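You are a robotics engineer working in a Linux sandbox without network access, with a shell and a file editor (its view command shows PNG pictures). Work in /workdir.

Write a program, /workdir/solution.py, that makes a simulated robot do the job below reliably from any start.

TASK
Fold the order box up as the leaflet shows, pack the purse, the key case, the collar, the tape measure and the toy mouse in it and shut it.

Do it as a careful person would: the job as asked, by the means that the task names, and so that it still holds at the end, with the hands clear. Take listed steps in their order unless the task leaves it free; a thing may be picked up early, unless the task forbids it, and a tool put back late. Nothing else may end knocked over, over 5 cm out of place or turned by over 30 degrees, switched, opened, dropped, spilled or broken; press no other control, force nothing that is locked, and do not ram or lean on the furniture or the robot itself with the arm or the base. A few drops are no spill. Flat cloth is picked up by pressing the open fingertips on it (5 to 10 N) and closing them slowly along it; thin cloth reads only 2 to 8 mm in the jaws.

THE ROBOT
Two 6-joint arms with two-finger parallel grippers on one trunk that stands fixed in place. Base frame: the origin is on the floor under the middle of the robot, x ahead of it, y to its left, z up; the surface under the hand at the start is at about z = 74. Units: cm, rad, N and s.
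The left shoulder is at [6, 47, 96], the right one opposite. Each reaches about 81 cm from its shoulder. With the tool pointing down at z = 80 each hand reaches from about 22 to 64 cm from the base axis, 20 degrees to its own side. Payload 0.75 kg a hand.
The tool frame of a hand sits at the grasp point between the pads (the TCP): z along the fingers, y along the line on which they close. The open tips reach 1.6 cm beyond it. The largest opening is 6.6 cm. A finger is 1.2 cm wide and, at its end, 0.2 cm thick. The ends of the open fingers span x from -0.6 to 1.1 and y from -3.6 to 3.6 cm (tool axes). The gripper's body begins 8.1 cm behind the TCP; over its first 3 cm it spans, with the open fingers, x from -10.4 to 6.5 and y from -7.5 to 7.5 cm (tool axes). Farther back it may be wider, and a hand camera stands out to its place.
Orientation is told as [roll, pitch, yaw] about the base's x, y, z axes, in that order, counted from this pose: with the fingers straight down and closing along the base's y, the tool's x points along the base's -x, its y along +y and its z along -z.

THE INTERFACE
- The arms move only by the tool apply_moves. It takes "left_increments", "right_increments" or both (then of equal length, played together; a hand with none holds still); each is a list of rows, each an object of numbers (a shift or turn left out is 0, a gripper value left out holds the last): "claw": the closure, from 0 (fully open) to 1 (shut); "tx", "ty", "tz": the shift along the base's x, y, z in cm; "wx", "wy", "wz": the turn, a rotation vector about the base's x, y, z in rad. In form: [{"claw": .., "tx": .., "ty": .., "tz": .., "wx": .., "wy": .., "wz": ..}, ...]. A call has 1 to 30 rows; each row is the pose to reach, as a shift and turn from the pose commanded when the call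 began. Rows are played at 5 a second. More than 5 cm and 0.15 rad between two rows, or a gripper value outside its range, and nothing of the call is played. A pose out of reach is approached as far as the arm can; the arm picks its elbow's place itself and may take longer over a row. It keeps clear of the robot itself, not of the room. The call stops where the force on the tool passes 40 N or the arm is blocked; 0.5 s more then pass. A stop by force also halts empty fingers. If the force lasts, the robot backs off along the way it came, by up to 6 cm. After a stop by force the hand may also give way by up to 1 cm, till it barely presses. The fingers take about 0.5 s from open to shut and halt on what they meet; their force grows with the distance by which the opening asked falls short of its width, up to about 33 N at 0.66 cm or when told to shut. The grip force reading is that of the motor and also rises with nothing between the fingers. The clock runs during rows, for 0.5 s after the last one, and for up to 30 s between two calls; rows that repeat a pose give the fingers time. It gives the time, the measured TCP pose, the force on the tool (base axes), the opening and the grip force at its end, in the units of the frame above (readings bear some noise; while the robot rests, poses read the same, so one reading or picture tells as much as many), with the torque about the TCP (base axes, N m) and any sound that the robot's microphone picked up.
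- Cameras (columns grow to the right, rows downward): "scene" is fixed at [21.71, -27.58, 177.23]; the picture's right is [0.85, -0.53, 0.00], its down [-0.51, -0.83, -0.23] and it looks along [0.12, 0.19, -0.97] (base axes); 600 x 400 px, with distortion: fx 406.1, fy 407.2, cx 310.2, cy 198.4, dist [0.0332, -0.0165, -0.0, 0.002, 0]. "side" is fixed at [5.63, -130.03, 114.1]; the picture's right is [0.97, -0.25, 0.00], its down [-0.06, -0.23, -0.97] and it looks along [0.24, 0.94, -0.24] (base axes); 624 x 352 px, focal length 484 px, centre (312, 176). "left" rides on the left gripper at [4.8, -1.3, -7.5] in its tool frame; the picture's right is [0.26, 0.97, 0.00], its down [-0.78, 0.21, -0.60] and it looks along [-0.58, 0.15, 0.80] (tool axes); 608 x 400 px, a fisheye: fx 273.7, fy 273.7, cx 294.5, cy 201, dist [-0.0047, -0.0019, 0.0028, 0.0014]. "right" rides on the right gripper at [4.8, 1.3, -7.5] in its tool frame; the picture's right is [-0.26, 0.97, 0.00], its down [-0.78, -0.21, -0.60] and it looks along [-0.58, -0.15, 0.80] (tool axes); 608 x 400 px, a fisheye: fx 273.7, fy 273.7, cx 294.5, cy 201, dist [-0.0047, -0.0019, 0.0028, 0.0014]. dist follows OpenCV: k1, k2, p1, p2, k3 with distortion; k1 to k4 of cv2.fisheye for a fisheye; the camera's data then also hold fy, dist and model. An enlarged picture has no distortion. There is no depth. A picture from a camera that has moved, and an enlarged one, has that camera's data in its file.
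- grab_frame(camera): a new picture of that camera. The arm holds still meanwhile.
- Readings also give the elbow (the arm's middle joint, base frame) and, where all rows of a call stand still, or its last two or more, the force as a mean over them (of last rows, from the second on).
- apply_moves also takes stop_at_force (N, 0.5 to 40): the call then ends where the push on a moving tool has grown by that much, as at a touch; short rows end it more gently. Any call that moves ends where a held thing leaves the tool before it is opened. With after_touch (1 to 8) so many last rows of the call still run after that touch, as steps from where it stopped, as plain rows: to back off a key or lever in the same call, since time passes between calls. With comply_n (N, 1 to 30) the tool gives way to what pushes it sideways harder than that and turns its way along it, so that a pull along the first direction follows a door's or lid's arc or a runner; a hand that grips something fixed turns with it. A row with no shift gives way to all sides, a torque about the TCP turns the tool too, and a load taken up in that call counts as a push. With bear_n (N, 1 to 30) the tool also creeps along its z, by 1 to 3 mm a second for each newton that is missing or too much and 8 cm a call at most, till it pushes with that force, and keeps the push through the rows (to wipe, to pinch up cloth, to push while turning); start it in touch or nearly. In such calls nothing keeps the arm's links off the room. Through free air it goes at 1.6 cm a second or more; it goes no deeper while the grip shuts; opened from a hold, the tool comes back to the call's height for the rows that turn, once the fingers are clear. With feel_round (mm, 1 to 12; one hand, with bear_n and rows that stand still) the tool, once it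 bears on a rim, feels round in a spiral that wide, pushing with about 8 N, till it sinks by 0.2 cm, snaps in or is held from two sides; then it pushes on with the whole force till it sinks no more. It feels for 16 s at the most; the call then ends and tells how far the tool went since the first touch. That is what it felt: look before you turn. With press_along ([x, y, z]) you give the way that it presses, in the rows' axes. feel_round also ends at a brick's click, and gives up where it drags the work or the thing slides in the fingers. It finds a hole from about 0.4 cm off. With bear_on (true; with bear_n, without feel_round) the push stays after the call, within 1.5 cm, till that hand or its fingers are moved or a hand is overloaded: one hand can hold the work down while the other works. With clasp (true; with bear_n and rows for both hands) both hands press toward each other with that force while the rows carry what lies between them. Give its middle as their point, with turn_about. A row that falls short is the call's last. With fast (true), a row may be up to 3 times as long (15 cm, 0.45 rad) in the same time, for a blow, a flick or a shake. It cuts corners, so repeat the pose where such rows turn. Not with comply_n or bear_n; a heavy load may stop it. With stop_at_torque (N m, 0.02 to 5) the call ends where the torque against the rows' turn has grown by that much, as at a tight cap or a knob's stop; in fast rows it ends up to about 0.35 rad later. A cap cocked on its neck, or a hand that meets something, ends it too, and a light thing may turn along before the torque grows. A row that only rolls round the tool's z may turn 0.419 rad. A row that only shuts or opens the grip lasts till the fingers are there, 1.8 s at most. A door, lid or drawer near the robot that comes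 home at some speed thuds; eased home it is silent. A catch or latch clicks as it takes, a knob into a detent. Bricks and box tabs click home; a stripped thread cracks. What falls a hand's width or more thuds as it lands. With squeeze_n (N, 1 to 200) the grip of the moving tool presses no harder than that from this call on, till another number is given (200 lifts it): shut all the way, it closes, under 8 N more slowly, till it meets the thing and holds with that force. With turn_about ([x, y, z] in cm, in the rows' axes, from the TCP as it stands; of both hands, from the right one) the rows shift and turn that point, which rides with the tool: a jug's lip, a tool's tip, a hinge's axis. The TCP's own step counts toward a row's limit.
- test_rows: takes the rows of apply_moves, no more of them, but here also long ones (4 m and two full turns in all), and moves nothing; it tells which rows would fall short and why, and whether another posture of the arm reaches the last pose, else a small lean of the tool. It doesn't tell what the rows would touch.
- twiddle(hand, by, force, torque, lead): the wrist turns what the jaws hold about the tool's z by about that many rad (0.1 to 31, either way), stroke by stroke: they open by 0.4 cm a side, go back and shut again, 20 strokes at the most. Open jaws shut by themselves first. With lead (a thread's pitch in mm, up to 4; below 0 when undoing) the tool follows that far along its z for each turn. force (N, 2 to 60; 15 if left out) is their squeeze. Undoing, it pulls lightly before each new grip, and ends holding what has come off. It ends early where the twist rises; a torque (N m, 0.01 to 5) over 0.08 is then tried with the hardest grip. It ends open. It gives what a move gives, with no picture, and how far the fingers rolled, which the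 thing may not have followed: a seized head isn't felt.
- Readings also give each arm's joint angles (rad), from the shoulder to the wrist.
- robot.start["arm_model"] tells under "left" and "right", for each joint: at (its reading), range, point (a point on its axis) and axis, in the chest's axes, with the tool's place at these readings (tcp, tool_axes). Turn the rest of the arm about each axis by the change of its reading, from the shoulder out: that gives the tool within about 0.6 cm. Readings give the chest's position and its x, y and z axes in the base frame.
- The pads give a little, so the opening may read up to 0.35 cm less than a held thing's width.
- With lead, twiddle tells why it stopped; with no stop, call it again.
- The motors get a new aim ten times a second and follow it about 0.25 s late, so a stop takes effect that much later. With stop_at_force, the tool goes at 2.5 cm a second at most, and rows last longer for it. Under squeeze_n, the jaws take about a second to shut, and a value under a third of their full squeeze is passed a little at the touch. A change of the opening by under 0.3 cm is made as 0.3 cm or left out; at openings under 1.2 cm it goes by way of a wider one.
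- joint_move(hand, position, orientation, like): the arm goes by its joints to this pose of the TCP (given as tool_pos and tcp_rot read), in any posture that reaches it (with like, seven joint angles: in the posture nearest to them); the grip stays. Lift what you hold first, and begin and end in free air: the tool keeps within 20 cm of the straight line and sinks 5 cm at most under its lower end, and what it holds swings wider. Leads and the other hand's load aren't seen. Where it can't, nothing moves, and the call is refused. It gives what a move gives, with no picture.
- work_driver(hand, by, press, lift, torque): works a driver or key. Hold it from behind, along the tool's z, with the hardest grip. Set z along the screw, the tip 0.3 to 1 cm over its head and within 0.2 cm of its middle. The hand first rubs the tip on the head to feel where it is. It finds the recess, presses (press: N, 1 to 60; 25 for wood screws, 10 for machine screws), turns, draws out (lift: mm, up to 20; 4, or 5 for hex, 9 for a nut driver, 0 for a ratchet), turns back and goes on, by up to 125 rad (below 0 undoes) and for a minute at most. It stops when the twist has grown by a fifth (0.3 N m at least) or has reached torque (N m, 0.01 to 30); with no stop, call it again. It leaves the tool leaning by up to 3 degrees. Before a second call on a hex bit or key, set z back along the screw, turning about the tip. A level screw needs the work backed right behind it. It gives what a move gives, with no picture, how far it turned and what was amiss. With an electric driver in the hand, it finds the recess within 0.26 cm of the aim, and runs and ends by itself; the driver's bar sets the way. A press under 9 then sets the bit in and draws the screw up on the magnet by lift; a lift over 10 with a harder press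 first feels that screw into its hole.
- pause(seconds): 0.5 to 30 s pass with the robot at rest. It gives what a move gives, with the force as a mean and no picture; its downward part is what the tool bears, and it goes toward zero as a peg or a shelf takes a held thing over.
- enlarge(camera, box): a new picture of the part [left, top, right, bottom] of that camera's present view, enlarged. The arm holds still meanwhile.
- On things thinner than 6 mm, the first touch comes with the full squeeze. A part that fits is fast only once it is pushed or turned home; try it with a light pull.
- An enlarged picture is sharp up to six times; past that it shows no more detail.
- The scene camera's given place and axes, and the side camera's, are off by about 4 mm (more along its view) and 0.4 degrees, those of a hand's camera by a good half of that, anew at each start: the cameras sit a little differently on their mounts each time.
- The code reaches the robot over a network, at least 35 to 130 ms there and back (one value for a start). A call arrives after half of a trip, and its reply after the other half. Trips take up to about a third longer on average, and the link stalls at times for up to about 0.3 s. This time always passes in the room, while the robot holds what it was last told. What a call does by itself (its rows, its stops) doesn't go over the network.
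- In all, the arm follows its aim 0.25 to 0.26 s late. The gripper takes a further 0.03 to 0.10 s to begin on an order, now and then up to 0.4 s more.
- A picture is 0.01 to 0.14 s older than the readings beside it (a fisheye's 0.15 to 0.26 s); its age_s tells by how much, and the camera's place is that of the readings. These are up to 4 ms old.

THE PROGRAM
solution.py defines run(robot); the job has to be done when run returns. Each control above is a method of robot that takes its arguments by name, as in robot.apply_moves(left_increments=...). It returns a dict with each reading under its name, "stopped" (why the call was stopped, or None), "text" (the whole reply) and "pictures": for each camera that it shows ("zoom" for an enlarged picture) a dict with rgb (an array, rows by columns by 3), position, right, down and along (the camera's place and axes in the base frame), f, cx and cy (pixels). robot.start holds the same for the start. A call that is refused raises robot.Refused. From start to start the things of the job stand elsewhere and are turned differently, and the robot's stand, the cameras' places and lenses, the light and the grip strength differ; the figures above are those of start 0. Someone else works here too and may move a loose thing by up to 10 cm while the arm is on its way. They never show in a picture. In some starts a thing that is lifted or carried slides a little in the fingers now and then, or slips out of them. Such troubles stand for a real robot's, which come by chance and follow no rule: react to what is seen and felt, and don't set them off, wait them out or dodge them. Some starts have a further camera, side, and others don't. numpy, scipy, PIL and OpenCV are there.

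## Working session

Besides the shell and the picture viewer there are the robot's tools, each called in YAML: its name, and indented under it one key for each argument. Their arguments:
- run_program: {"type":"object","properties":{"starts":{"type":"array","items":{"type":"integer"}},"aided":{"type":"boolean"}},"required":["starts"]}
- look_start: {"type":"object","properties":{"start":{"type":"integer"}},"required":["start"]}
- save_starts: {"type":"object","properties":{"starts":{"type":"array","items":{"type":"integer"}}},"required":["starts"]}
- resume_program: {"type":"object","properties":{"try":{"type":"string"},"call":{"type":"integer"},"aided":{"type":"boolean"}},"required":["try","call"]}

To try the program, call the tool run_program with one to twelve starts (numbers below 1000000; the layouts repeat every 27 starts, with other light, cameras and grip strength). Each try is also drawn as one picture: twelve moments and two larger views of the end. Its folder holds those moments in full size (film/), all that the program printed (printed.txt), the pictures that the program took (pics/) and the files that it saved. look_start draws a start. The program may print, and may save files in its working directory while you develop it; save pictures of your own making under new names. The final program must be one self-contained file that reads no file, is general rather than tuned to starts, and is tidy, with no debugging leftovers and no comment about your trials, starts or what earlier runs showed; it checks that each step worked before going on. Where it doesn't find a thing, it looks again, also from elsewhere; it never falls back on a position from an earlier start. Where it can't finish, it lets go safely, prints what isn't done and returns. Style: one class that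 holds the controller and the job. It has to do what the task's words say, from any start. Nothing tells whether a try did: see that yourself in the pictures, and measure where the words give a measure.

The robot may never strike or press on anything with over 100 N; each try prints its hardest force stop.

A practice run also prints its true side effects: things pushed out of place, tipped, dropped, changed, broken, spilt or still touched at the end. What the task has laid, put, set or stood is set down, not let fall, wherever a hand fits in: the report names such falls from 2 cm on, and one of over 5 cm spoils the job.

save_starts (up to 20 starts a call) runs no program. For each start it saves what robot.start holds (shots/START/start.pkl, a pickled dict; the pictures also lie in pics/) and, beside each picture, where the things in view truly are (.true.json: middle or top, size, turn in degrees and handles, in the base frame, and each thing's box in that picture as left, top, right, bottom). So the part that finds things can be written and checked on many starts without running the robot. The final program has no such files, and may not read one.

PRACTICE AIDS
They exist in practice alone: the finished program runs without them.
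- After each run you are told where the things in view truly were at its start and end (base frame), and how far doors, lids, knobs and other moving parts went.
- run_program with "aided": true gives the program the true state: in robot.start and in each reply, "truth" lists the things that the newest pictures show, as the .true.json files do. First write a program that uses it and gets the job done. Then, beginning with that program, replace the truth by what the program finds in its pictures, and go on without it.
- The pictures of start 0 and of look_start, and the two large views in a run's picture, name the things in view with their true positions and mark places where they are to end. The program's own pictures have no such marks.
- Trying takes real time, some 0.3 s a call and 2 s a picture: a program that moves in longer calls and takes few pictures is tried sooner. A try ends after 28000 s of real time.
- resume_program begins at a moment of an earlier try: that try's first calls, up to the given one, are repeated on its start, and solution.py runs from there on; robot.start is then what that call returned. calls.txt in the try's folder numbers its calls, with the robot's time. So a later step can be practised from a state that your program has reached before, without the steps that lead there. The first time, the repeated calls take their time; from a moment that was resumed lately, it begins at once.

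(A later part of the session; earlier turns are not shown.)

View /workdir/dev/m0.png

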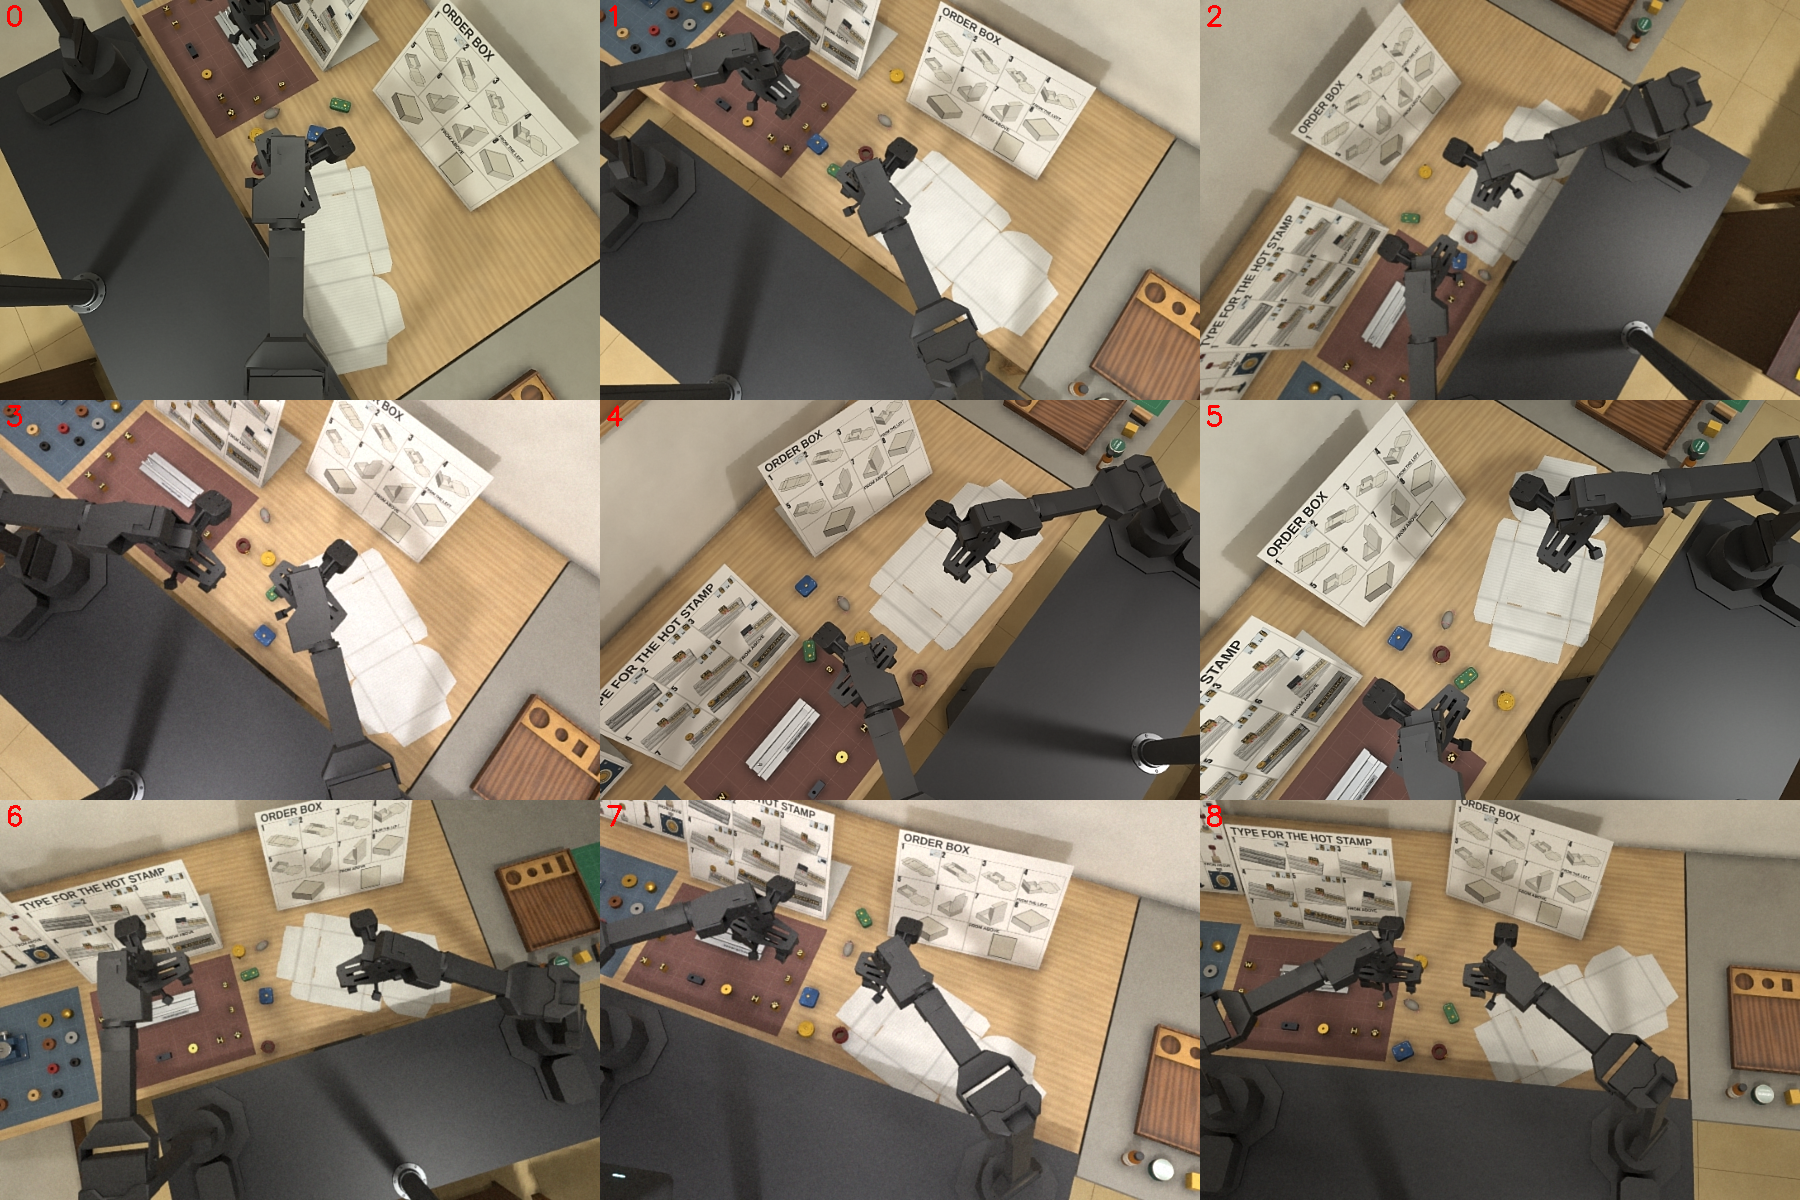

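View /workdir/dev/m1.png

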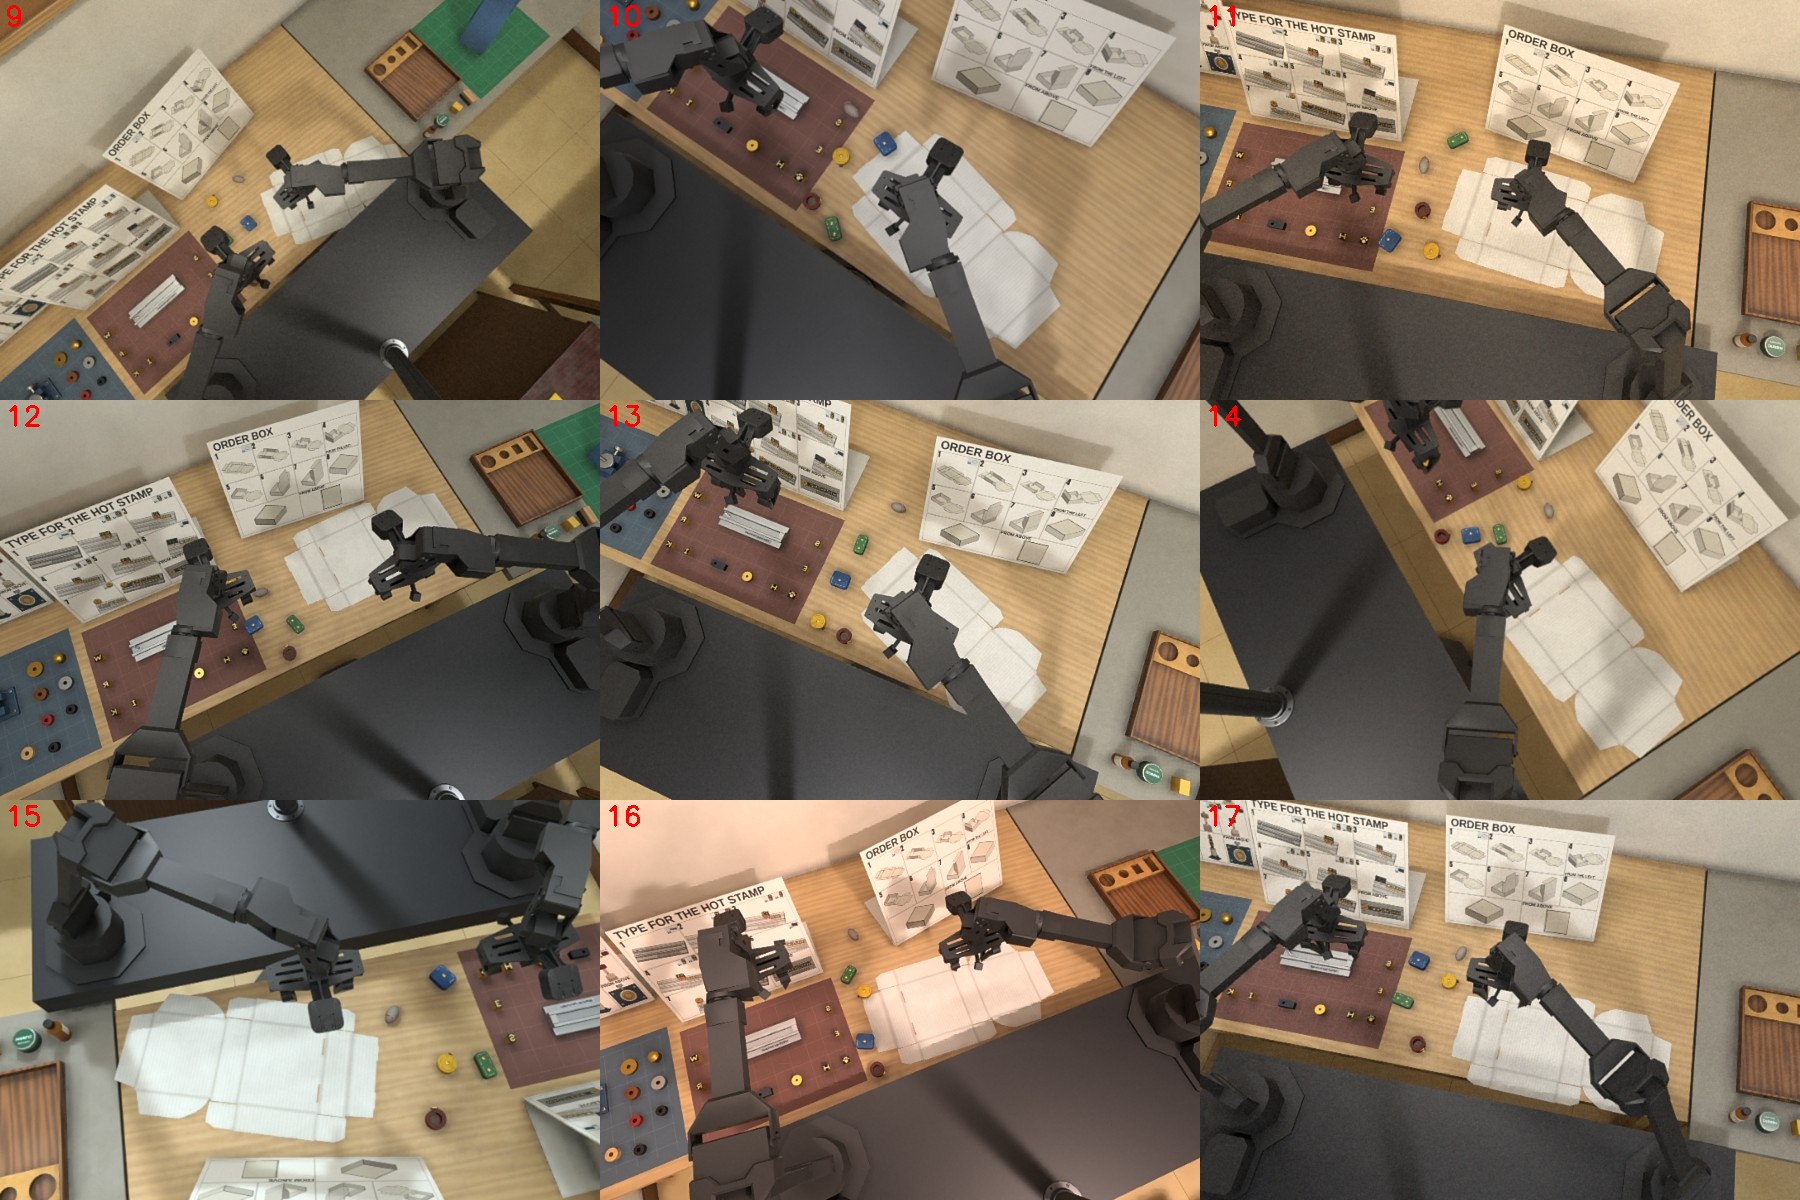

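View /workdir/dev/m2.png

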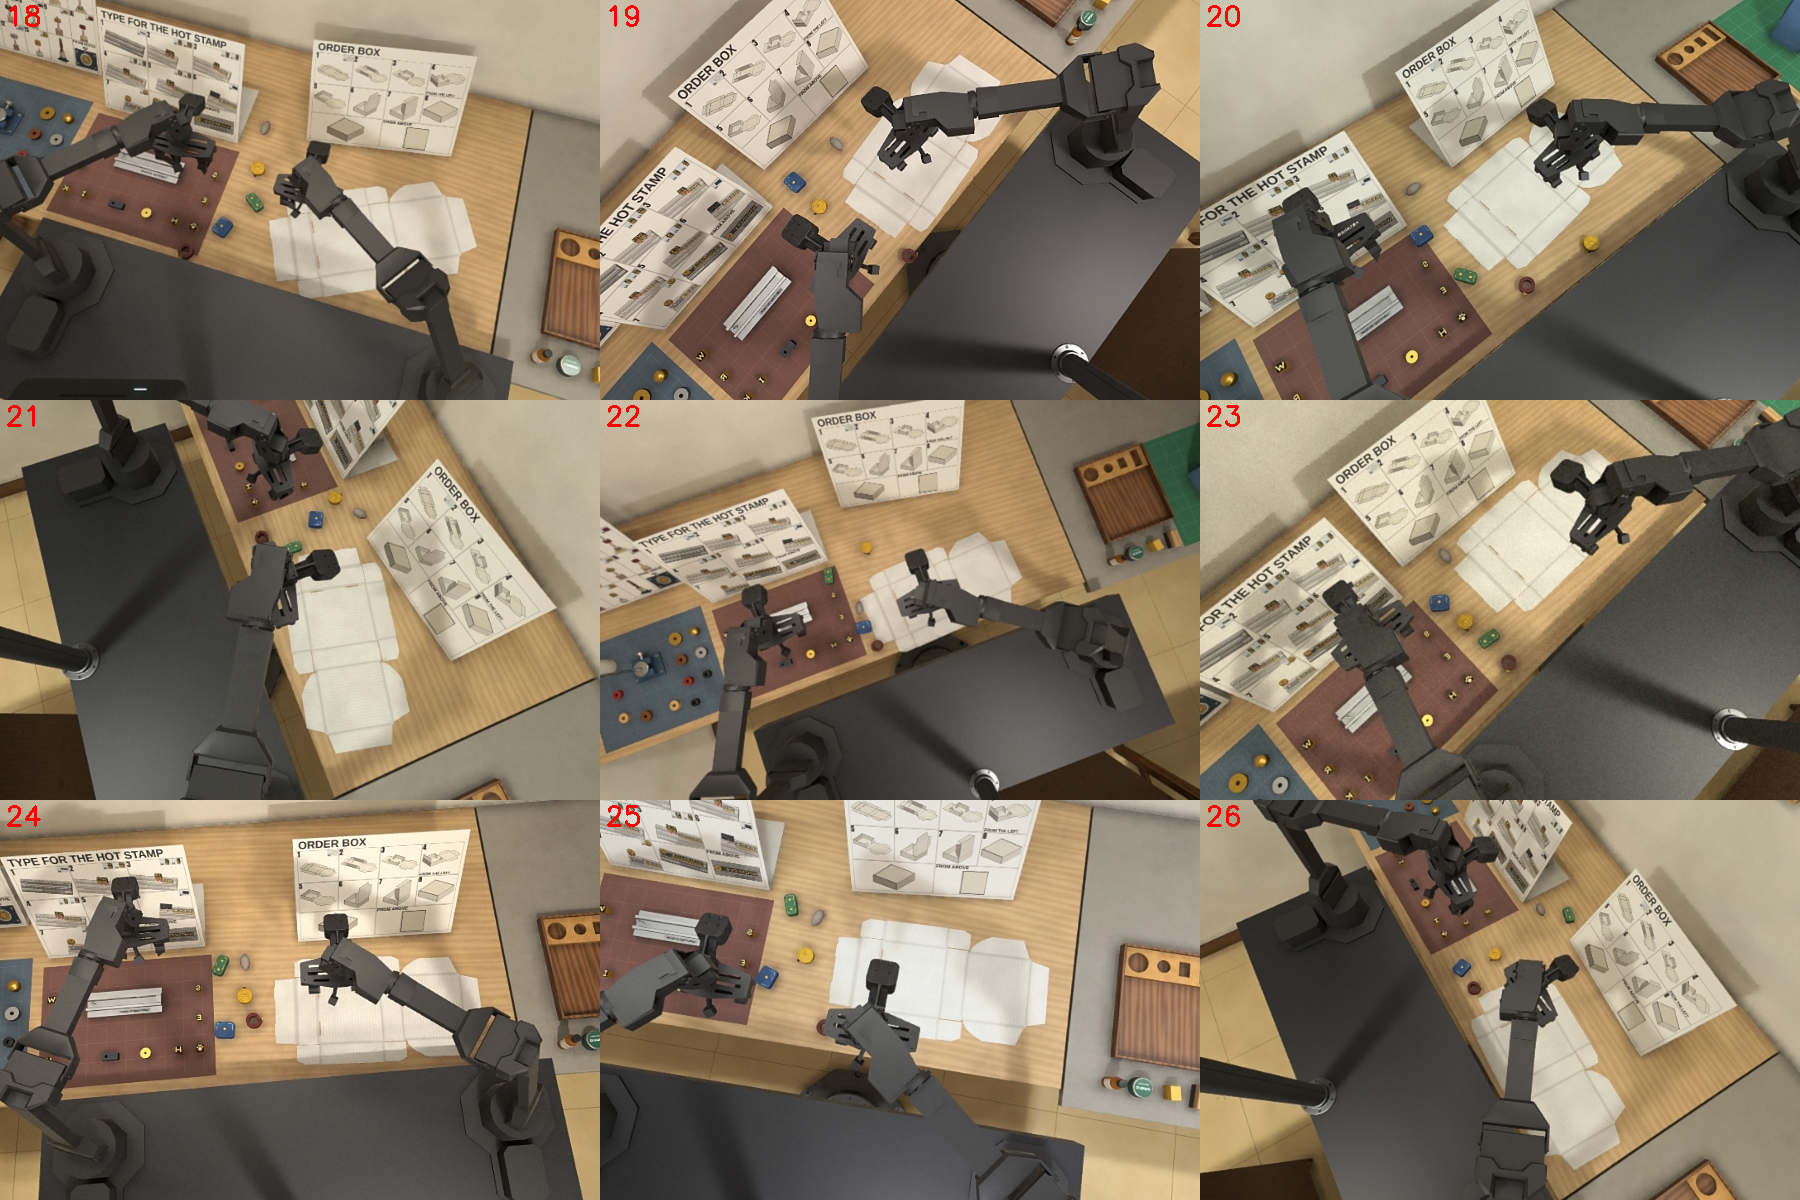

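```bash
cd /workdir; python3 -c "
import json,pickle,numpy as np
for i in range(27):
    th={}
    for c in ['scene','right','left','side']:
        try: t=json.load(open(f'shots/{i}/pics/000_{c}.true.json'))['things']
        except: continue
        for x in t: th.setdefault(x['name'],x)
    d=pickle.load(open(f'shots/{i}/start.pkl','rb'))
    s=f'{i:2d} '
    for n in ['order box','purse','key case','collar','tape measure','toy mouse']:
        x=th.get(n)
        s+=(f\"{n[:5]} {x['centre'][0]:.1f},{x['centre'][1]:.1f} {x['yaw']:.0f} {x['size']}| \" if x else n+' none |')
    print(s, th['order box']['foot_top_z'], d['pictures']['scene']['position'], 'side' in d['pictures'], d['left_tool_pos'], d['right_tool_pos'], d['chest position'])
    if i in (1,2,3): print(list(th))
"
```

```text
 0 order 34.2,-14.9 160 [18.2, 16.9, 0.2]| purse 45.5,7.7 -47 [5.0, 4.2, 1.9]| key c 55.5,11.6 132 [5.6, 3.0, 1.8]| colla 27.6,8.1 -20 [4.2, 4.0, 1.7]| tape  31.4,16.1 159 [4.6, 4.1, 1.7]| toy m 38.3,19.6 -2 [4.7, 2.7, 1.9]|  [74.0, 74.2] [ 21.71 -27.58 177.23] True [39.84, 24.65, 97.48] [27.61, -9.01, 107.07] [0.01, -0.01, 96.0]
 1 order 41.8,-13.6 172 [18.2, 16.9, 0.2]| purse 39.9,24.5 84 [5.0, 4.2, 1.9]| key c 36.7,15.0 -86 [5.6, 3.0, 1.8]| colla 45.4,12.2 109 [4.2, 4.0, 1.7]| tape  69.5,20.0 81 [4.6, 4.1, 1.7]| toy m 56.5,14.2 86 [4.7, 2.7, 1.9]|  [74.0, 74.2] [  5.55 -30.96 209.38] True [34.08, 24.33, 106.78] [28.26, -6.41, 105.19] [0.01, -0.0, 95.99]
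['order box', 'purse', 'order box inside', 'key case', 'collar', 'tape measure', 'toy mouse', 'order box right side', 'order box right front ear', 'brass paw type', 'brass e type', 'brass h type', 'order box front wall', 'order box right back ear', 'order box wall top', 'brass s type']
 2 order 31.0,-14.0 178 [18.2, 16.9, 0.2]| purse 32.9,9.6 117 [5.0, 4.2, 1.9]| key c 53.1,6.6 -153 [5.6, 3.0, 1.8]| colla 33.8,1.6 -94 [4.2, 4.0, 1.7]| tape  57.3,-8.4 -54 [4.6, 4.1, 1.7]| toy m 24.0,9.2 -5 [4.7, 2.7, 1.9]|  [74.0, 74.2] [ 23.79  -7.27 181.07] True [34.14, 9.34, 100.43] [32.05, -15.03, 104.86] [0.01, 0.0, 95.99]
['order box', 'purse', 'order box inside', 'key case', 'collar', 'tape measure', 'toy mouse', 'brass e type', 'brass paw type', 'order box inner wall', 'order box wall top', 'brass s type', 'brass h type', 'order box front wall', 'order box left front ear', 'order box right front ear']
 3 order 45.4,-16.3 158 [18.2, 16.9, 0.2]| purse 25.3,-0.6 -91 [5.0, 4.2, 1.9]| key c 36.3,4.8 -8 [5.6, 3.0, 1.8]| colla 40.8,20.3 -110 [4.2, 4.0, 1.7]| tape  42.3,12.5 33 [4.6, 4.1, 1.7]| toy m 51.5,21.5 -121 [4.7, 2.7, 1.9]|  [74.0, 74.2] [ 22.53 -17.15 178.29] True [26.34, 12.12, 107.21] [34.37, -8.3, 102.79] [-0.01, 0.01, 95.98]
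['order box', 'purse', 'order box inside', 'key case', 'collar', 'tape measure', 'toy mouse', 'order box right side', 'order box right front ear', 'order box right back ear', 'order box front wall', 'order box wall top', 'order box inner wall', 'order box back wall', 'brass paw type', 'order box left side']
 4 order 42.6,-7.2 177 [18.2, 16.9, 0.2]| purse 69.6,16.9 -94 [5.0, 4.2, 1.9]| key c 57.1,29.5 137 [5.6, 3.0, 1.8]| colla 30.9,17.4 144 [4.2, 4.0, 1.7]| tape  48.4,18.5 -140 [4.6, 4.1, 1.7]| toy m 58.8,14.4 -17 [4.7, 2.7, 1.9]|  [74.0, 74.2] [ 19.6   37.12 206.48] True [36.68, 28.01, 99.52] [35.16, -4.36, 102.81] [-0.0, -0.01, 96.0]
 5 order 41.1,-21.2 -159 [18.2, 16.9, 0.2]| purse 60.4,11.0 95 [5.0, 4.2, 1.9]| key c 41.7,9.3 -105 [5.6, 3.0, 1.8]| colla 49.9,8.3 105 [4.2, 4.0, 1.7]| tape  31.2,8.1 -33 [4.6, 4.1, 1.7]| toy m 54.0,0.8 112 [4.7, 2.7, 1.9]|  [74.0, 74.2] [ 28.79   9.74 176.61] True [36.99, 19.52, 98.56] [36.8, -19.86, 104.39] [0.0, 0.01, 96.03]
 6 order 42.3,-2.1 154 [18.2, 16.9, 0.2]| purse 38.2,23.8 -11 [5.0, 4.2, 1.9]| key c 46.2,27.0 -85 [5.6, 3.0, 1.8]| colla 22.9,27.3 101 [4.2, 4.0, 1.7]| tape  54.2,28.5 172 [4.6, 4.1, 1.7]| toy m 54.2,20.9 -70 [4.7, 2.7, 1.9]|  [74.0, 74.2] [ 17.65  15.44 178.48] True [40.09, 40.74, 106.24] [29.03, -0.7, 104.43] [0.0, -0.0, 96.0]
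 7 order 34.5,-16.6 163 [18.2, 16.9, 0.2]| purse 34.1,12.8 -177 [5.0, 4.2, 1.9]| key c 61.1,8.2 -131 [5.6, 3.0, 1.8]| colla 27.3,1.3 4 [4.2, 4.0, 1.7]| tape  25.8,10.3 127 [4.6, 4.1, 1.7]| toy m 50.9,8.7 6 [4.7, 2.7, 1.9]|  [74.0, 74.2] [ -6.46 -29.49 205.92] True [31.94, 15.33, 103.28] [33.02, -12.72, 102.2] [0.01, 0.0, 95.98]
 8 order 35.6,-26.8 -149 [18.2, 16.9, 0.2]| purse 24.8,12.1 122 [5.0, 4.2, 1.9]| key c 36.4,0.9 31 [5.6, 3.0, 1.8]| colla 25.7,2.5 -122 [4.2, 4.0, 1.7]| tape  50.7,11.5 25 [4.6, 4.1, 1.7]| toy m 38.0,12.0 65 [4.7, 2.7, 1.9]|  [74.0, 74.2] [ -8.21 -19.34 213.44] True [33.71, 10.85, 99.87] [32.55, -13.95, 103.78] [0.01, -0.01, 96.01]
 9 order 32.7,-17.2 160 [18.2, 16.9, 0.2]| purse 41.8,8.5 -178 [5.0, 4.2, 1.9]| key c 43.4,18.1 5 [5.6, 3.0, 1.8]| colla 25.2,20.1 -68 [4.2, 4.0, 1.7]| tape  57.0,13.1 -50 [4.6, 4.1, 1.7]| toy m 56.8,0.8 -140 [4.7, 2.7, 1.9]|  [74.0, 74.2] [ 21.99  -3.76 182.06] True [26.89, 10.95, 106.68] [33.43, -11.59, 99.82] [0.0, -0.01, 96.0]
10 order 39.5,-10.9 166 [18.2, 16.9, 0.2]| purse 46.9,8.0 -111 [5.0, 4.2, 1.9]| key c 23.3,6.6 50 [5.6, 3.0, 1.8]| colla 25.8,14.6 -56 [4.2, 4.0, 1.7]| tape  38.3,14.9 -147 [4.6, 4.1, 1.7]| toy m 49.2,19.6 -99 [4.7, 2.7, 1.9]|  [74.0, 74.2] [ 25.26 -13.51 178.77] True [36.39, 27.81, 100.35] [34.3, -8.71, 98.5] [-0.0, 0.01, 96.01]
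11 order 42.0,-13.2 174 [18.2, 16.9, 0.2]| purse 30.1,19.1 159 [5.0, 4.2, 1.9]| key c 60.1,8.2 128 [5.6, 3.0, 1.8]| colla 39.5,12.8 -150 [4.2, 4.0, 1.7]| tape  29.3,7.9 -112 [4.6, 4.1, 1.7]| toy m 51.6,15.4 7 [4.7, 2.7, 1.9]|  [74.0, 74.2] [  3.95 -16.44 206.68] True [36.28, 20.87, 98.78] [39.08, -14.72, 94.53] [0.0, 0.01, 96.0]
12 order 48.0,-11.8 -179 [18.2, 16.9, 0.2]| purse 40.2,24.9 -82 [5.0, 4.2, 1.9]| key c 35.1,13.6 -164 [5.6, 3.0, 1.8]| colla 28.0,18.8 -5 [4.2, 4.0, 1.7]| tape  55.5,25.9 -87 [4.6, 4.1, 1.7]| toy m 48.6,19.0 83 [4.7, 2.7, 1.9]|  [74.0, 74.2] [ 14.02  18.86 176.54] True [39.52, 27.27, 101.32] [27.79, -8.31, 105.4] [0.01, -0.01, 96.0]
13 order 38.3,-12.3 157 [18.2, 16.9, 0.2]| purse 37.7,14.9 -87 [5.0, 4.2, 1.9]| key c 49.5,13.9 -176 [5.6, 3.0, 1.8]| colla 24.1,7.5 -119 [4.2, 4.0, 1.7]| tape  24.8,15.4 -122 [4.6, 4.1, 1.7]| toy m 64.1,8.5 -90 [4.7, 2.7, 1.9]|  [74.0, 74.2] [ 18.24 -13.86 177.46] True [41.41, 29.36, 105.81] [27.13, -10.19, 107.29] [-0.02, 0.01, 95.99]
14 order 47.9,-17.3 -174 [18.2, 16.9, 0.2]| purse 38.6,17.5 159 [5.0, 4.2, 1.9]| key c 45.6,13.7 74 [5.6, 3.0, 1.8]| colla 31.6,21.4 -3 [4.2, 4.0, 1.7]| tape  59.8,23.7 -19 [4.6, 4.1, 1.7]| toy m 61.0,13.0 70 [4.7, 2.7, 1.9]|  [74.0, 74.2] [ 21.38 -31.99 183.3 ] True [33.57, 24.98, 105.21] [34.4, -8.24, 96.76] [0.01, -0.01, 96.0]
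15 order 39.4,-13.5 160 [18.2, 16.9, 0.2]| purse 27.7,25.8 -152 [5.0, 4.2, 1.9]| key c 48.9,27.9 -174 [5.6, 3.0, 1.8]| colla 57.3,14.1 168 [4.2, 4.0, 1.7]| tape  46.7,20.3 141 [4.6, 4.1, 1.7]| toy m 33.6,12.2 -44 [4.7, 2.7, 1.9]|  [74.0, 74.2] [ 66.83 -13.98 174.35] True [37.27, 28.4, 97.96] [34.75, -6.38, 97.07] [0.01, 0.02, 95.99]
16 order 35.0,6.0 176 [18.2, 16.9, 0.2]| purse 32.0,28.5 -114 [5.0, 4.2, 1.9]| key c 53.2,26.3 -47 [5.6, 3.0, 1.8]| colla 23.5,28.0 -140 [4.2, 4.0, 1.7]| tape  46.1,23.9 107 [4.6, 4.1, 1.7]| toy m 65.9,20.5 -165 [4.7, 2.7, 1.9]|  [74.0, 74.2] [  4.6   25.52 175.4 ] True [41.31, 42.66, 106.13] [35.31, -1.64, 96.59] [-0.01, 0.01, 95.99]
17 order 36.7,-12.0 179 [18.2, 16.9, 0.2]| purse 52.9,22.5 -103 [5.0, 4.2, 1.9]| key c 40.6,23.7 -102 [5.6, 3.0, 1.8]| colla 29.9,16.7 -131 [4.2, 4.0, 1.7]| tape  48.5,12.8 -75 [4.6, 4.1, 1.7]| toy m 57.5,11.9 166 [4.7, 2.7, 1.9]|  [74.0, 74.2] [ -8.13 -13.77 207.01] True [38.52, 32.02, 103.02] [35.16, -4.42, 102.4] [0.0, 0.0, 96.0]
18 order 37.7,-15.0 -154 [18.2, 16.9, 0.2]| purse 31.1,17.7 163 [5.0, 4.2, 1.9]| key c 40.7,11.8 55 [5.6, 3.0, 1.8]| colla 21.9,24.6 128 [4.2, 4.0, 1.7]| tape  50.5,14.4 176 [4.6, 4.1, 1.7]| toy m 64.3,16.8 -2 [4.7, 2.7, 1.9]|  [74.0, 74.2] [-10.89 -20.24 213.71] True [35.01, 22.88, 102.62] [34.9, -5.8, 96.76] [0.01, -0.01, 96.01]
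19 order 40.3,-15.5 -176 [18.2, 16.9, 0.2]| purse 61.7,9.2 176 [5.0, 4.2, 1.9]| key c 37.3,10.4 -8 [5.6, 3.0, 1.8]| colla 24.5,4.7 -133 [4.2, 4.0, 1.7]| tape  51.9,10.2 99 [4.6, 4.1, 1.7]| toy m 60.1,-6.5 -5 [4.7, 2.7, 1.9]|  [74.0, 74.2] [ 25.18   3.65 178.2 ] True [33.11, 12.55, 101.5] [39.38, -13.97, 97.11] [-0.01, 0.01, 96.0]
20 order 45.4,0.0 -173 [18.2, 16.9, 0.2]| purse 52.1,26.6 91 [5.0, 4.2, 1.9]| key c 36.6,23.7 36 [5.6, 3.0, 1.8]| colla 25.6,13.0 126 [4.2, 4.0, 1.7]| tape  23.9,-6.4 127 [4.6, 4.1, 1.7]| toy m 65.0,21.2 100 [4.7, 2.7, 1.9]|  [74.0, 74.2] [ 10.15  30.58 176.89] True [42.58, 40.32, 103.83] [35.19, -3.62, 99.68] [-0.01, 0.0, 95.99]
21 order 43.3,-11.5 166 [18.2, 16.9, 0.2]| purse 48.7,18.1 61 [5.0, 4.2, 1.9]| key c 38.7,12.2 180 [5.6, 3.0, 1.8]| colla 31.6,18.6 93 [4.2, 4.0, 1.7]| tape  57.2,22.8 12 [4.6, 4.1, 1.7]| toy m 61.9,15.2 -55 [4.7, 2.7, 1.9]|  [74.0, 74.2] [ 24.98 -32.87 176.91] True [37.38, 18.84, 97.79] [27.22, -10.12, 105.82] [-0.01, -0.0, 95.99]
22 order 38.1,-2.8 -177 [18.2, 16.9, 0.2]| purse 35.9,19.2 79 [5.0, 4.2, 1.9]| key c 56.8,24.5 167 [5.6, 3.0, 1.8]| colla 28.4,17.1 121 [4.2, 4.0, 1.7]| tape  61.3,9.1 -179 [4.6, 4.1, 1.7]| toy m 42.7,18.5 -14 [4.7, 2.7, 1.9]|  [74.0, 74.2] [ 32.54   3.23 180.28] True [40.95, 34.27, 99.15] [35.28, -2.44, 100.25] [0.02, 0.0, 96.0]
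23 order 45.0,-1.7 -180 [18.2, 16.9, 0.2]| purse 48.9,27.1 50 [5.0, 4.2, 1.9]| key c 32.9,24.2 -98 [5.6, 3.0, 1.8]| colla 24.9,24.8 130 [4.2, 4.0, 1.7]| tape  40.2,25.7 151 [4.6, 4.1, 1.7]| toy m 58.0,17.0 175 [4.7, 2.7, 1.9]|  [74.0, 74.2] [ 17.79  30.63 178.98] True [42.77, 41.18, 97.96] [28.88, -3.14, 105.16] [-0.01, 0.0, 96.01]
24 order 36.3,-14.3 177 [18.2, 16.9, 0.2]| purse 33.1,18.6 84 [5.0, 4.2, 1.9]| key c 51.0,19.0 154 [5.6, 3.0, 1.8]| colla 35.1,11.1 -84 [4.2, 4.0, 1.7]| tape  42.2,13.0 0 [4.6, 4.1, 1.7]| toy m 51.5,12.5 -175 [4.7, 2.7, 1.9]|  [74.0, 74.2] [ 5.0000e-02 -1.7000e-01  2.1229e+02] True [45.13, 31.93, 102.93] [34.07, -9.57, 103.0] [-0.01, -0.01, 96.0]
25 order 49.9,-16.8 -178 [18.2, 16.9, 0.2]| purse 44.3,18.8 -19 [5.0, 4.2, 1.9]| key c 63.9,16.6 19 [5.6, 3.0, 1.8]| colla 34.3,2.0 -112 [4.2, 4.0, 1.7]| tape  51.3,10.4 132 [4.6, 4.1, 1.7]| toy m 61.8,9.3 161 [4.7, 2.7, 1.9]|  [74.0, 74.2] [ 28.64 -19.33 179.85] True [37.62, 18.21, 96.8] [32.84, -13.24, 102.99] [0.01, 0.01, 96.01]
26 order 35.2,-14.2 177 [18.2, 16.9, 0.2]| purse 28.1,17.0 21 [5.0, 4.2, 1.9]| key c 67.6,15.9 72 [5.6, 3.0, 1.8]| colla 28.1,9.2 -21 [4.2, 4.0, 1.7]| tape  39.2,15.6 -152 [4.6, 4.1, 1.7]| toy m 60.8,22.6 -97 [4.7, 2.7, 1.9]|  [74.0, 74.2] [ 16.47 -31.98 178.38] True [30.8, 17.5, 107.65] [33.72, -10.69, 97.91] [-0.0, -0.02, 96.0]
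```

```bash
cd /workdir; cat > solution.py <<'EOF'
import numpy as np
def run(robot):
    s=robot.start
    print([m for m in dir(robot) if not m.startswith('_')])
    r=robot.enlarge(camera='scene', box=[240,0,450,105])
    print({k:v for k,v in r.items() if k!='pictures'})
    rows=[dict(ty=-3*(i+1), tx=-0.5*(i+1), tz=0.5*(i+1)) for i in range(14)]
    r=robot.apply_moves(right_increments=rows)
    print(r['text']); print(list(r['pictures']))
    r=robot.grab_frame(camera='scene')
    r=robot.enlarge(camera='scene', box=[215,100,465,265])
    r=robot.enlarge(camera='scene', box=[215,100,340,180])
    r=robot.enlarge(camera='scene', box=[215,175,340,255])
    r=robot.enlarge(camera='scene', box=[330,110,460,190])
    r=robot.enlarge(camera='scene', box=[330,180,460,260])
    r=robot.enlarge(camera='side', box=[380,70,580,240])
    print(r['pictures']['zoom']['rgb'].shape)
EOF
```

```text
(no output)
```

run_program:
  starts: [25]
  aided: true

```text
start 25: the program ran to its end; ended at 4 s after 9 calls; force stops 0; side effects: none; picture: runs/003_start25/film.png
truly, at the start (base frame, cm): order box middle [49.9, -16.8, 74.1], turned -178.0 degrees; purse middle [44.3, 18.8, 74.9], turned -19.0 degrees; order box inside top [49.9, -17.0, 74.2], turned -178.0 degrees; key case middle [63.9, 16.6, 74.9], turned 19.0 degrees; collar middle [34.3, 2.0, 74.8], turned -112.0 degrees; tape measure middle [51.3, 10.4, 74.8], turned 132.0 degrees; toy mouse middle [61.8, 9.3, 74.9], turned 161.0 degrees; brass paw type middle [38.8, 25.0, 75.1], turned -90.0 degrees; brass e type middle [46.8, 25.0, 75.1], turned -90.0 degrees; brass h type middle [38.8, 30.5, 75.1], turned -90.0 degrees; brass s type middle [54.8, 25.0, 75.1], turned -90.0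 degrees; order box right side middle [38.1, -17.3, 74.1], turned to 0.0 degrees (shut 90.0, open 0.0); order box right front ear middle [37.8, -6.1, 74.1], turned to -0.0 degrees (shut 90.0, open 0.0); thumb nut middle [38.8, 39.0, 74.8], turned -90.0 degrees; order box inner wall middle [49.3, 0.2, 74.1], turned to -0.0 degrees (shut 90.0, open 0.0); order box wall top middle [49.4, -2.7, 74.1], turned to -0.0 degrees (shut 90.0, open 0.0)
truly, at the end (base frame, cm): order box middle [49.9, -16.8, 74.1], turned -178.0 degrees; purse middle [44.3, 18.8, 74.9], turned -19.0 degrees; order box inside top [49.9, -17.0, 74.2], turned -178.0 degrees; key case middle [63.9, 16.6, 74.9], turned 19.0 degrees; collar middle [34.3, 2.0, 74.8], turned -112.0 degrees; tape measure middle [51.3, 10.4, 74.8], turned 132.0 degrees; toy mouse middle [61.8, 9.3, 74.9], turned 161.0 degrees; brass paw type middle [38.8, 25.0, 75.1], turned -90.0 degrees; brass e type middle [46.8, 25.0, 75.1], turned -90.0 degrees; brass h type middle [38.8, 30.5, 75.1], turned -90.0 degrees; brass s type middle [54.8, 25.0, 75.1], turned -90.0 degrees; thumb nut middle [38.8, 39.0, 74.8], turned -90.0 degrees; order box inner wall middle [49.3, 0.2, 74.1], turned to -0.0 degrees (shut 90.0, open 0.0); order box wall top middle [49.4, -2.7, 74.1], turned to -0.0 degrees (shut 90.0, open 0.0); order box right front ear middle [37.8, -6.1, 74.1], turned to -0.0 degrees (shut 90.0, open 0.0); order box front wall middle [49.5, -5.7, 74.1], turned to -0.0 degrees (shut 90.0, open 0.0)
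truly, parts that move: order box right side turns from 90 (shut) to 0 (open) degrees: 0 at the start, 0 to 0 on the way, 0 at the end; order box right front ear turns from 90 (shut) to 0 (open) degrees: -0 at the start, -0 to -0 on the way, -0 at the end; order box inner wall turns from 90 (shut) to 0 (open) degrees: -0 at the start, -0 to -0 on the way, -0 at the end; order box wall top turns from 90 (shut) to 0 (open) degrees: -0 at the start, -0 to -0 on the way, -0 at the end; order box front wall turns from 90 (shut) to 0 (open) degrees: -0 at the start, -0 to -0 on the way, -0 at the end
oot_top_z': [74.0, 75.7]}, {'name': 'tape measure', 'centre': [51.3, 10.4, 74.8], 'size': [4.6, 4.1, 1.7], 'yaw': 132.0, 'tilt': 0, 'foot_top_z': [74.0, 75.7]}, {'name': 'toy mouse', 'centre': [61.8, 9.3, 74.9], 'size': [4.7, 2.7, 1.9], 'yaw': 161.0, 'tilt': 0, 'foot_top_z': [74.0, 75.9]}, {'name': 'brass paw type', 'centre': [38.8, 25.0, 75.1], 'size': [2.0, 1.8, 2.3], 'yaw': -90.0, 'tilt': 0, 'foot_top_z': [74.0, 76.3]}, {'name': 'brass e type', 'centre': [46.8, 25.0, 75.1], 'size': [1.3, 1.8, 2.3], 'yaw': -90.0, 'tilt': 0, 'foot_top_z': [74.0, 76.3]}, {'name': 'brass h type', 'centre': [38.8, 30.5, 75.1], 'size': [1.7, 1.8, 2.3], 'yaw': -90.0, 'tilt': 0, 'foot_top_z': [74.0, 76.3]}, {'name': 'brass s type', 'centre': [54.8, 25.0, 75.1], 'size': [1.4, 1.8, 2.3], 'yaw': -90.0, 'tilt': 0, 'foot_top_z': [74.0, 76.3]}, {'name': 'order box right side', 'centre': [38.1, -17.3, 74.1], 'moves': 'turns', 'axis': [-0.04, 1.0, 0.0], 'pivot': [40.8, -17.2, 74.1], 'now': 0.0, 'shut_open': [90.0, 0.0]}, {'name': 'order box right front ear', 'centre': [37.8, -6.1, 74.1], 'handles': [[38.1, -3.8, 74.1]], 'moves': 'turns', 'axis': [1.0, 0.04, 0.0], 'pivot': [37.8, -9.1, 74.1], 'now': -0.0, 'shut_open':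 [90.0, 0.0]}, {'name': 'thumb nut', 'centre': [38.8, 39.0, 74.8], 'size': [2.7, 2.7, 1.6], 'yaw': -90.0, 'tilt': 0, 'foot_top_z': [74.0, 75.6]}, {'name': 'order box inner wall', 'centre': [49.3, 0.2, 74.1], 'handles': [[49.3, 2.0, 74.1]], 'moves': 'turns', 'axis': [1.0, 0.04, 0.0], 'pivot': [49.4, -2.5, 74.1], 'now': -0.0, 'shut_open': [90.0, 0.0]}, {'name': 'order box wall top', 'centre': [49.4, -2.7, 74.1], 'moves': 'turns', 'axis': [1.0, 0.04, 0.0], 'pivot': [49.4, -3.0, 74.1], 'now': -0.0, 'shut_open': [90.0, 0.0]}]}
time: 3.4
left_tool_pos: [37.62, 18.21, 96.77]
left_tcp_rot: [0.008, 0.009, -0.002]
left_ft_force: [3.3, -2.5, 1.9]
left_torque: [0.1, 0.24, 0.03]
left_grip_width: 6.59
left_grip_force: 0.0
left_joint angles: [0.74, 0.269, 0.0, 1.522, 0.0, 1.361, 0.737]
left_elbow: [16.09, 37.8, 123.3]
right_tool_pos: [25.75, -54.92, 110.54]
right_tcp_rot: [0.01, 0.004, 0.002]
right_ft_force: [-7.7, 2.3, -8.3]
right_torque: [-0.14, -0.19, -0.02]
right_grip_width: 6.59
right_grip_force: 0.1
right_joint angles: [-0.389, -0.466, 0.0, 1.869, 0.009, 1.747, -0.391]
right_elbow: [-1.6, -43.9, 125.49]
right joints allow a turn about the tool's z of: [3.316, -2.618]
chest position: [0.01, 0.01, 96.01]
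chest axes: [[1.0, 0.0, 0.0], [0.0, 1.0, 0.0], [0.0, 0.0, 1.0]]
[]
(352, 624, 3)
```

```bash
cd /workdir; ls runs/003_start25 runs/003_start25/*/; cat runs/003_start25/calls.txt; head -c 1500 runs/003_start25/printed.txt; cat runs/003_start25/pics/*zoom.json | head -3
```

```text
runs/003_start25:
calls.txt
film
film.png
pics
printed.txt
solution.py

runs/003_start25/film/:
00_0s.png
01_0s.png
02_0s.png
03_3s.png
04_3s.png
05_3s.png
06_3s.png
07_3s.png
08_3s.png
09_4s.png
10_4s.png
11_4s.png

runs/003_start25/pics/:
000_left.json
000_left.png
000_right.json
000_right.png
000_scene.json
000_scene.png
000_side.json
000_side.png
001_zoom.json
001_zoom.png
003_scene.json
003_scene.png
004_zoom.json
004_zoom.png
005_zoom.json
005_zoom.png
006_zoom.json
006_zoom.png
007_zoom.json
007_zoom.png
008_zoom.json
008_zoom.png
009_zoom.json
009_zoom.png
1 0.1 s enlarge
2 3.4 s apply_moves
3 3.5 s grab_frame
4 3.5 s enlarge
5 3.6 s enlarge
6 3.7 s enlarge
7 3.7 s enlarge
8 3.8 s enlarge
9 3.8 s enlarge
['Refused', 'start']
{'stopped': None, 'text': '2.87 times; it has an f, cx and cy of its own', '2.87 times; it has an f, cx and cy of its own': '', 'truth': [{'name': 'order box', 'centre': [49.9, -16.8, 74.1], 'size': [18.2, 16.9, 0.2], 'yaw': -178.0, 'tilt': 0, 'foot_top_z': [74.0, 74.2]}, {'name': 'purse', 'centre': [44.3, 18.8, 74.9], 'size': [5.0, 4.2, 1.9], 'yaw': -19.0, 'tilt': 0, 'foot_top_z': [74.0, 75.9]}, {'name': 'order box inside', 'top': [49.9, -17.0, 74.2], 'size': [15.6, 13.6], 'yaw': -178.0}, {'name': 'key case', 'centre': [63.9, 16.6, 74.9], 'size': [5.6, 3.0, 1.8], 'yaw': 19.0, 'tilt': 0, 'foot_top_z': [74.0, 75.8]}, {'name': 'collar', 'centre': [34.3, 2.0, 74.8], 'size': [4.2, 4.0, 1.7], 'yaw': -112.0, 'tilt': 0, 'foot_top_z': [74.0, 75.7]}, {'name': 'tape measure',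 'centre': [51.3, 10.4, 74.8], 'size': [4.6, 4.1, 1.7], 'yaw': 132.0, 'tilt': 0, 'foot_top_z': [74.0, 75.7]}, {'name': 'toy mouse', 'centre': [61.8, 9.3, 74.9], 'size': [4.7, 2.7, 1.9], 'yaw': 161.0, 'tilt': 0, 'foot_top_z': [74.0, 75.9]}, {'name': 'brass paw type', 'centre': [38.8, 25.0, 75.1], 'size': [2.0, 1.8, 2.3], 'yaw': -90.0, 'tilt': 0, 'foot_top_z': [74.0, 76.3]}, {'name': 'brass e type', 'centre': [46.8, 25.0, 75.1], 'size': [1.3, 1.8, 2.3], 'yaw': -90.0, 'tilt': 0, 'foot_top_z': [74.0, 76.3]}, {'name': 'brass h type', 'centre': [38.8, 30.5, 75.1], 'size': [1.7, 1.8, 2.3], 'yaw': -90.0, 'tilt': 0, 'foot_top_z': [74.0, 76.3]}, {'name': 'brass s type', 'centre': [54.8, 25.0, 75.1], 'siz{"position": [28.64, -19.33, 179.85], "right": [0.151, -0.9885, 0.0], "down": [-0.9765, -0.1491, -0.1558], "along": [0.154, 0.0235, -0.9878], "f": 1214.0, "cx": 201.3, "cy": 586.2, "age_s": 0.031}{"position": [28.64, -19.33, 179.85], "right": [0.151, -0.9885, 0.0], "down": [-0.9765, -0.1491, -0.1558], "along": [0.154, 0.0235, -0.9878], "f": 1018.2, "cx": 229.3, "cy": 235.8, "age_s": 0.027}{"position": [28.64, -19.33, 179.85], "right": [0.151, -0.9885, 0.0], "down": [-0.9765, -0.1491, -0.1558], "along": [0.154, 0.0235, -0.9878], "f": 2029.7, "cx": 456.8, "cy": 477.0, "age_s": 0.03}{"position": [28.64, -19.33, 179.85], "right": [0.151, -0.9885, 0.0], "down": [-0.9765, -0.1491, -0.1558], "along": [0.154, 0.0235, -0.9878], "f": 2029.7, "cx": 456.8, "cy": 118.5, "age_s": 0.057}{"position": [28.64, -19.33, 179.85], "right": [0.151, -0.9885, 0.0], "down": [-0.9765, -0.1491, -0.1558], "along": [0.154, 0.0235, -0.9878], "f": 1963.7, "cx": -91.9, "cy": 421.5, "age_s": 0.05}{"position": [28.64, -19.33, 179.85], "right": [0.151, -0.9885, 0.0], "down": [-0.9765, -0.1491, -0.1558], "along": [0.154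, 0.0235, -0.9878], "f": 1965.0, "cx": -91.9, "cy": 97.7, "age_s": 0.033}{"position": [25.41, -97.53, 122.0], "right": [0.9726, -0.2327, 0.0], "down": [-0.1024, -0.4279, -0.898], "along": [0.2089, 0.8734, -0.4399], "f": 912.1, "cx": -22.0, "cy": 219.5, "age_s": 0.029}
```

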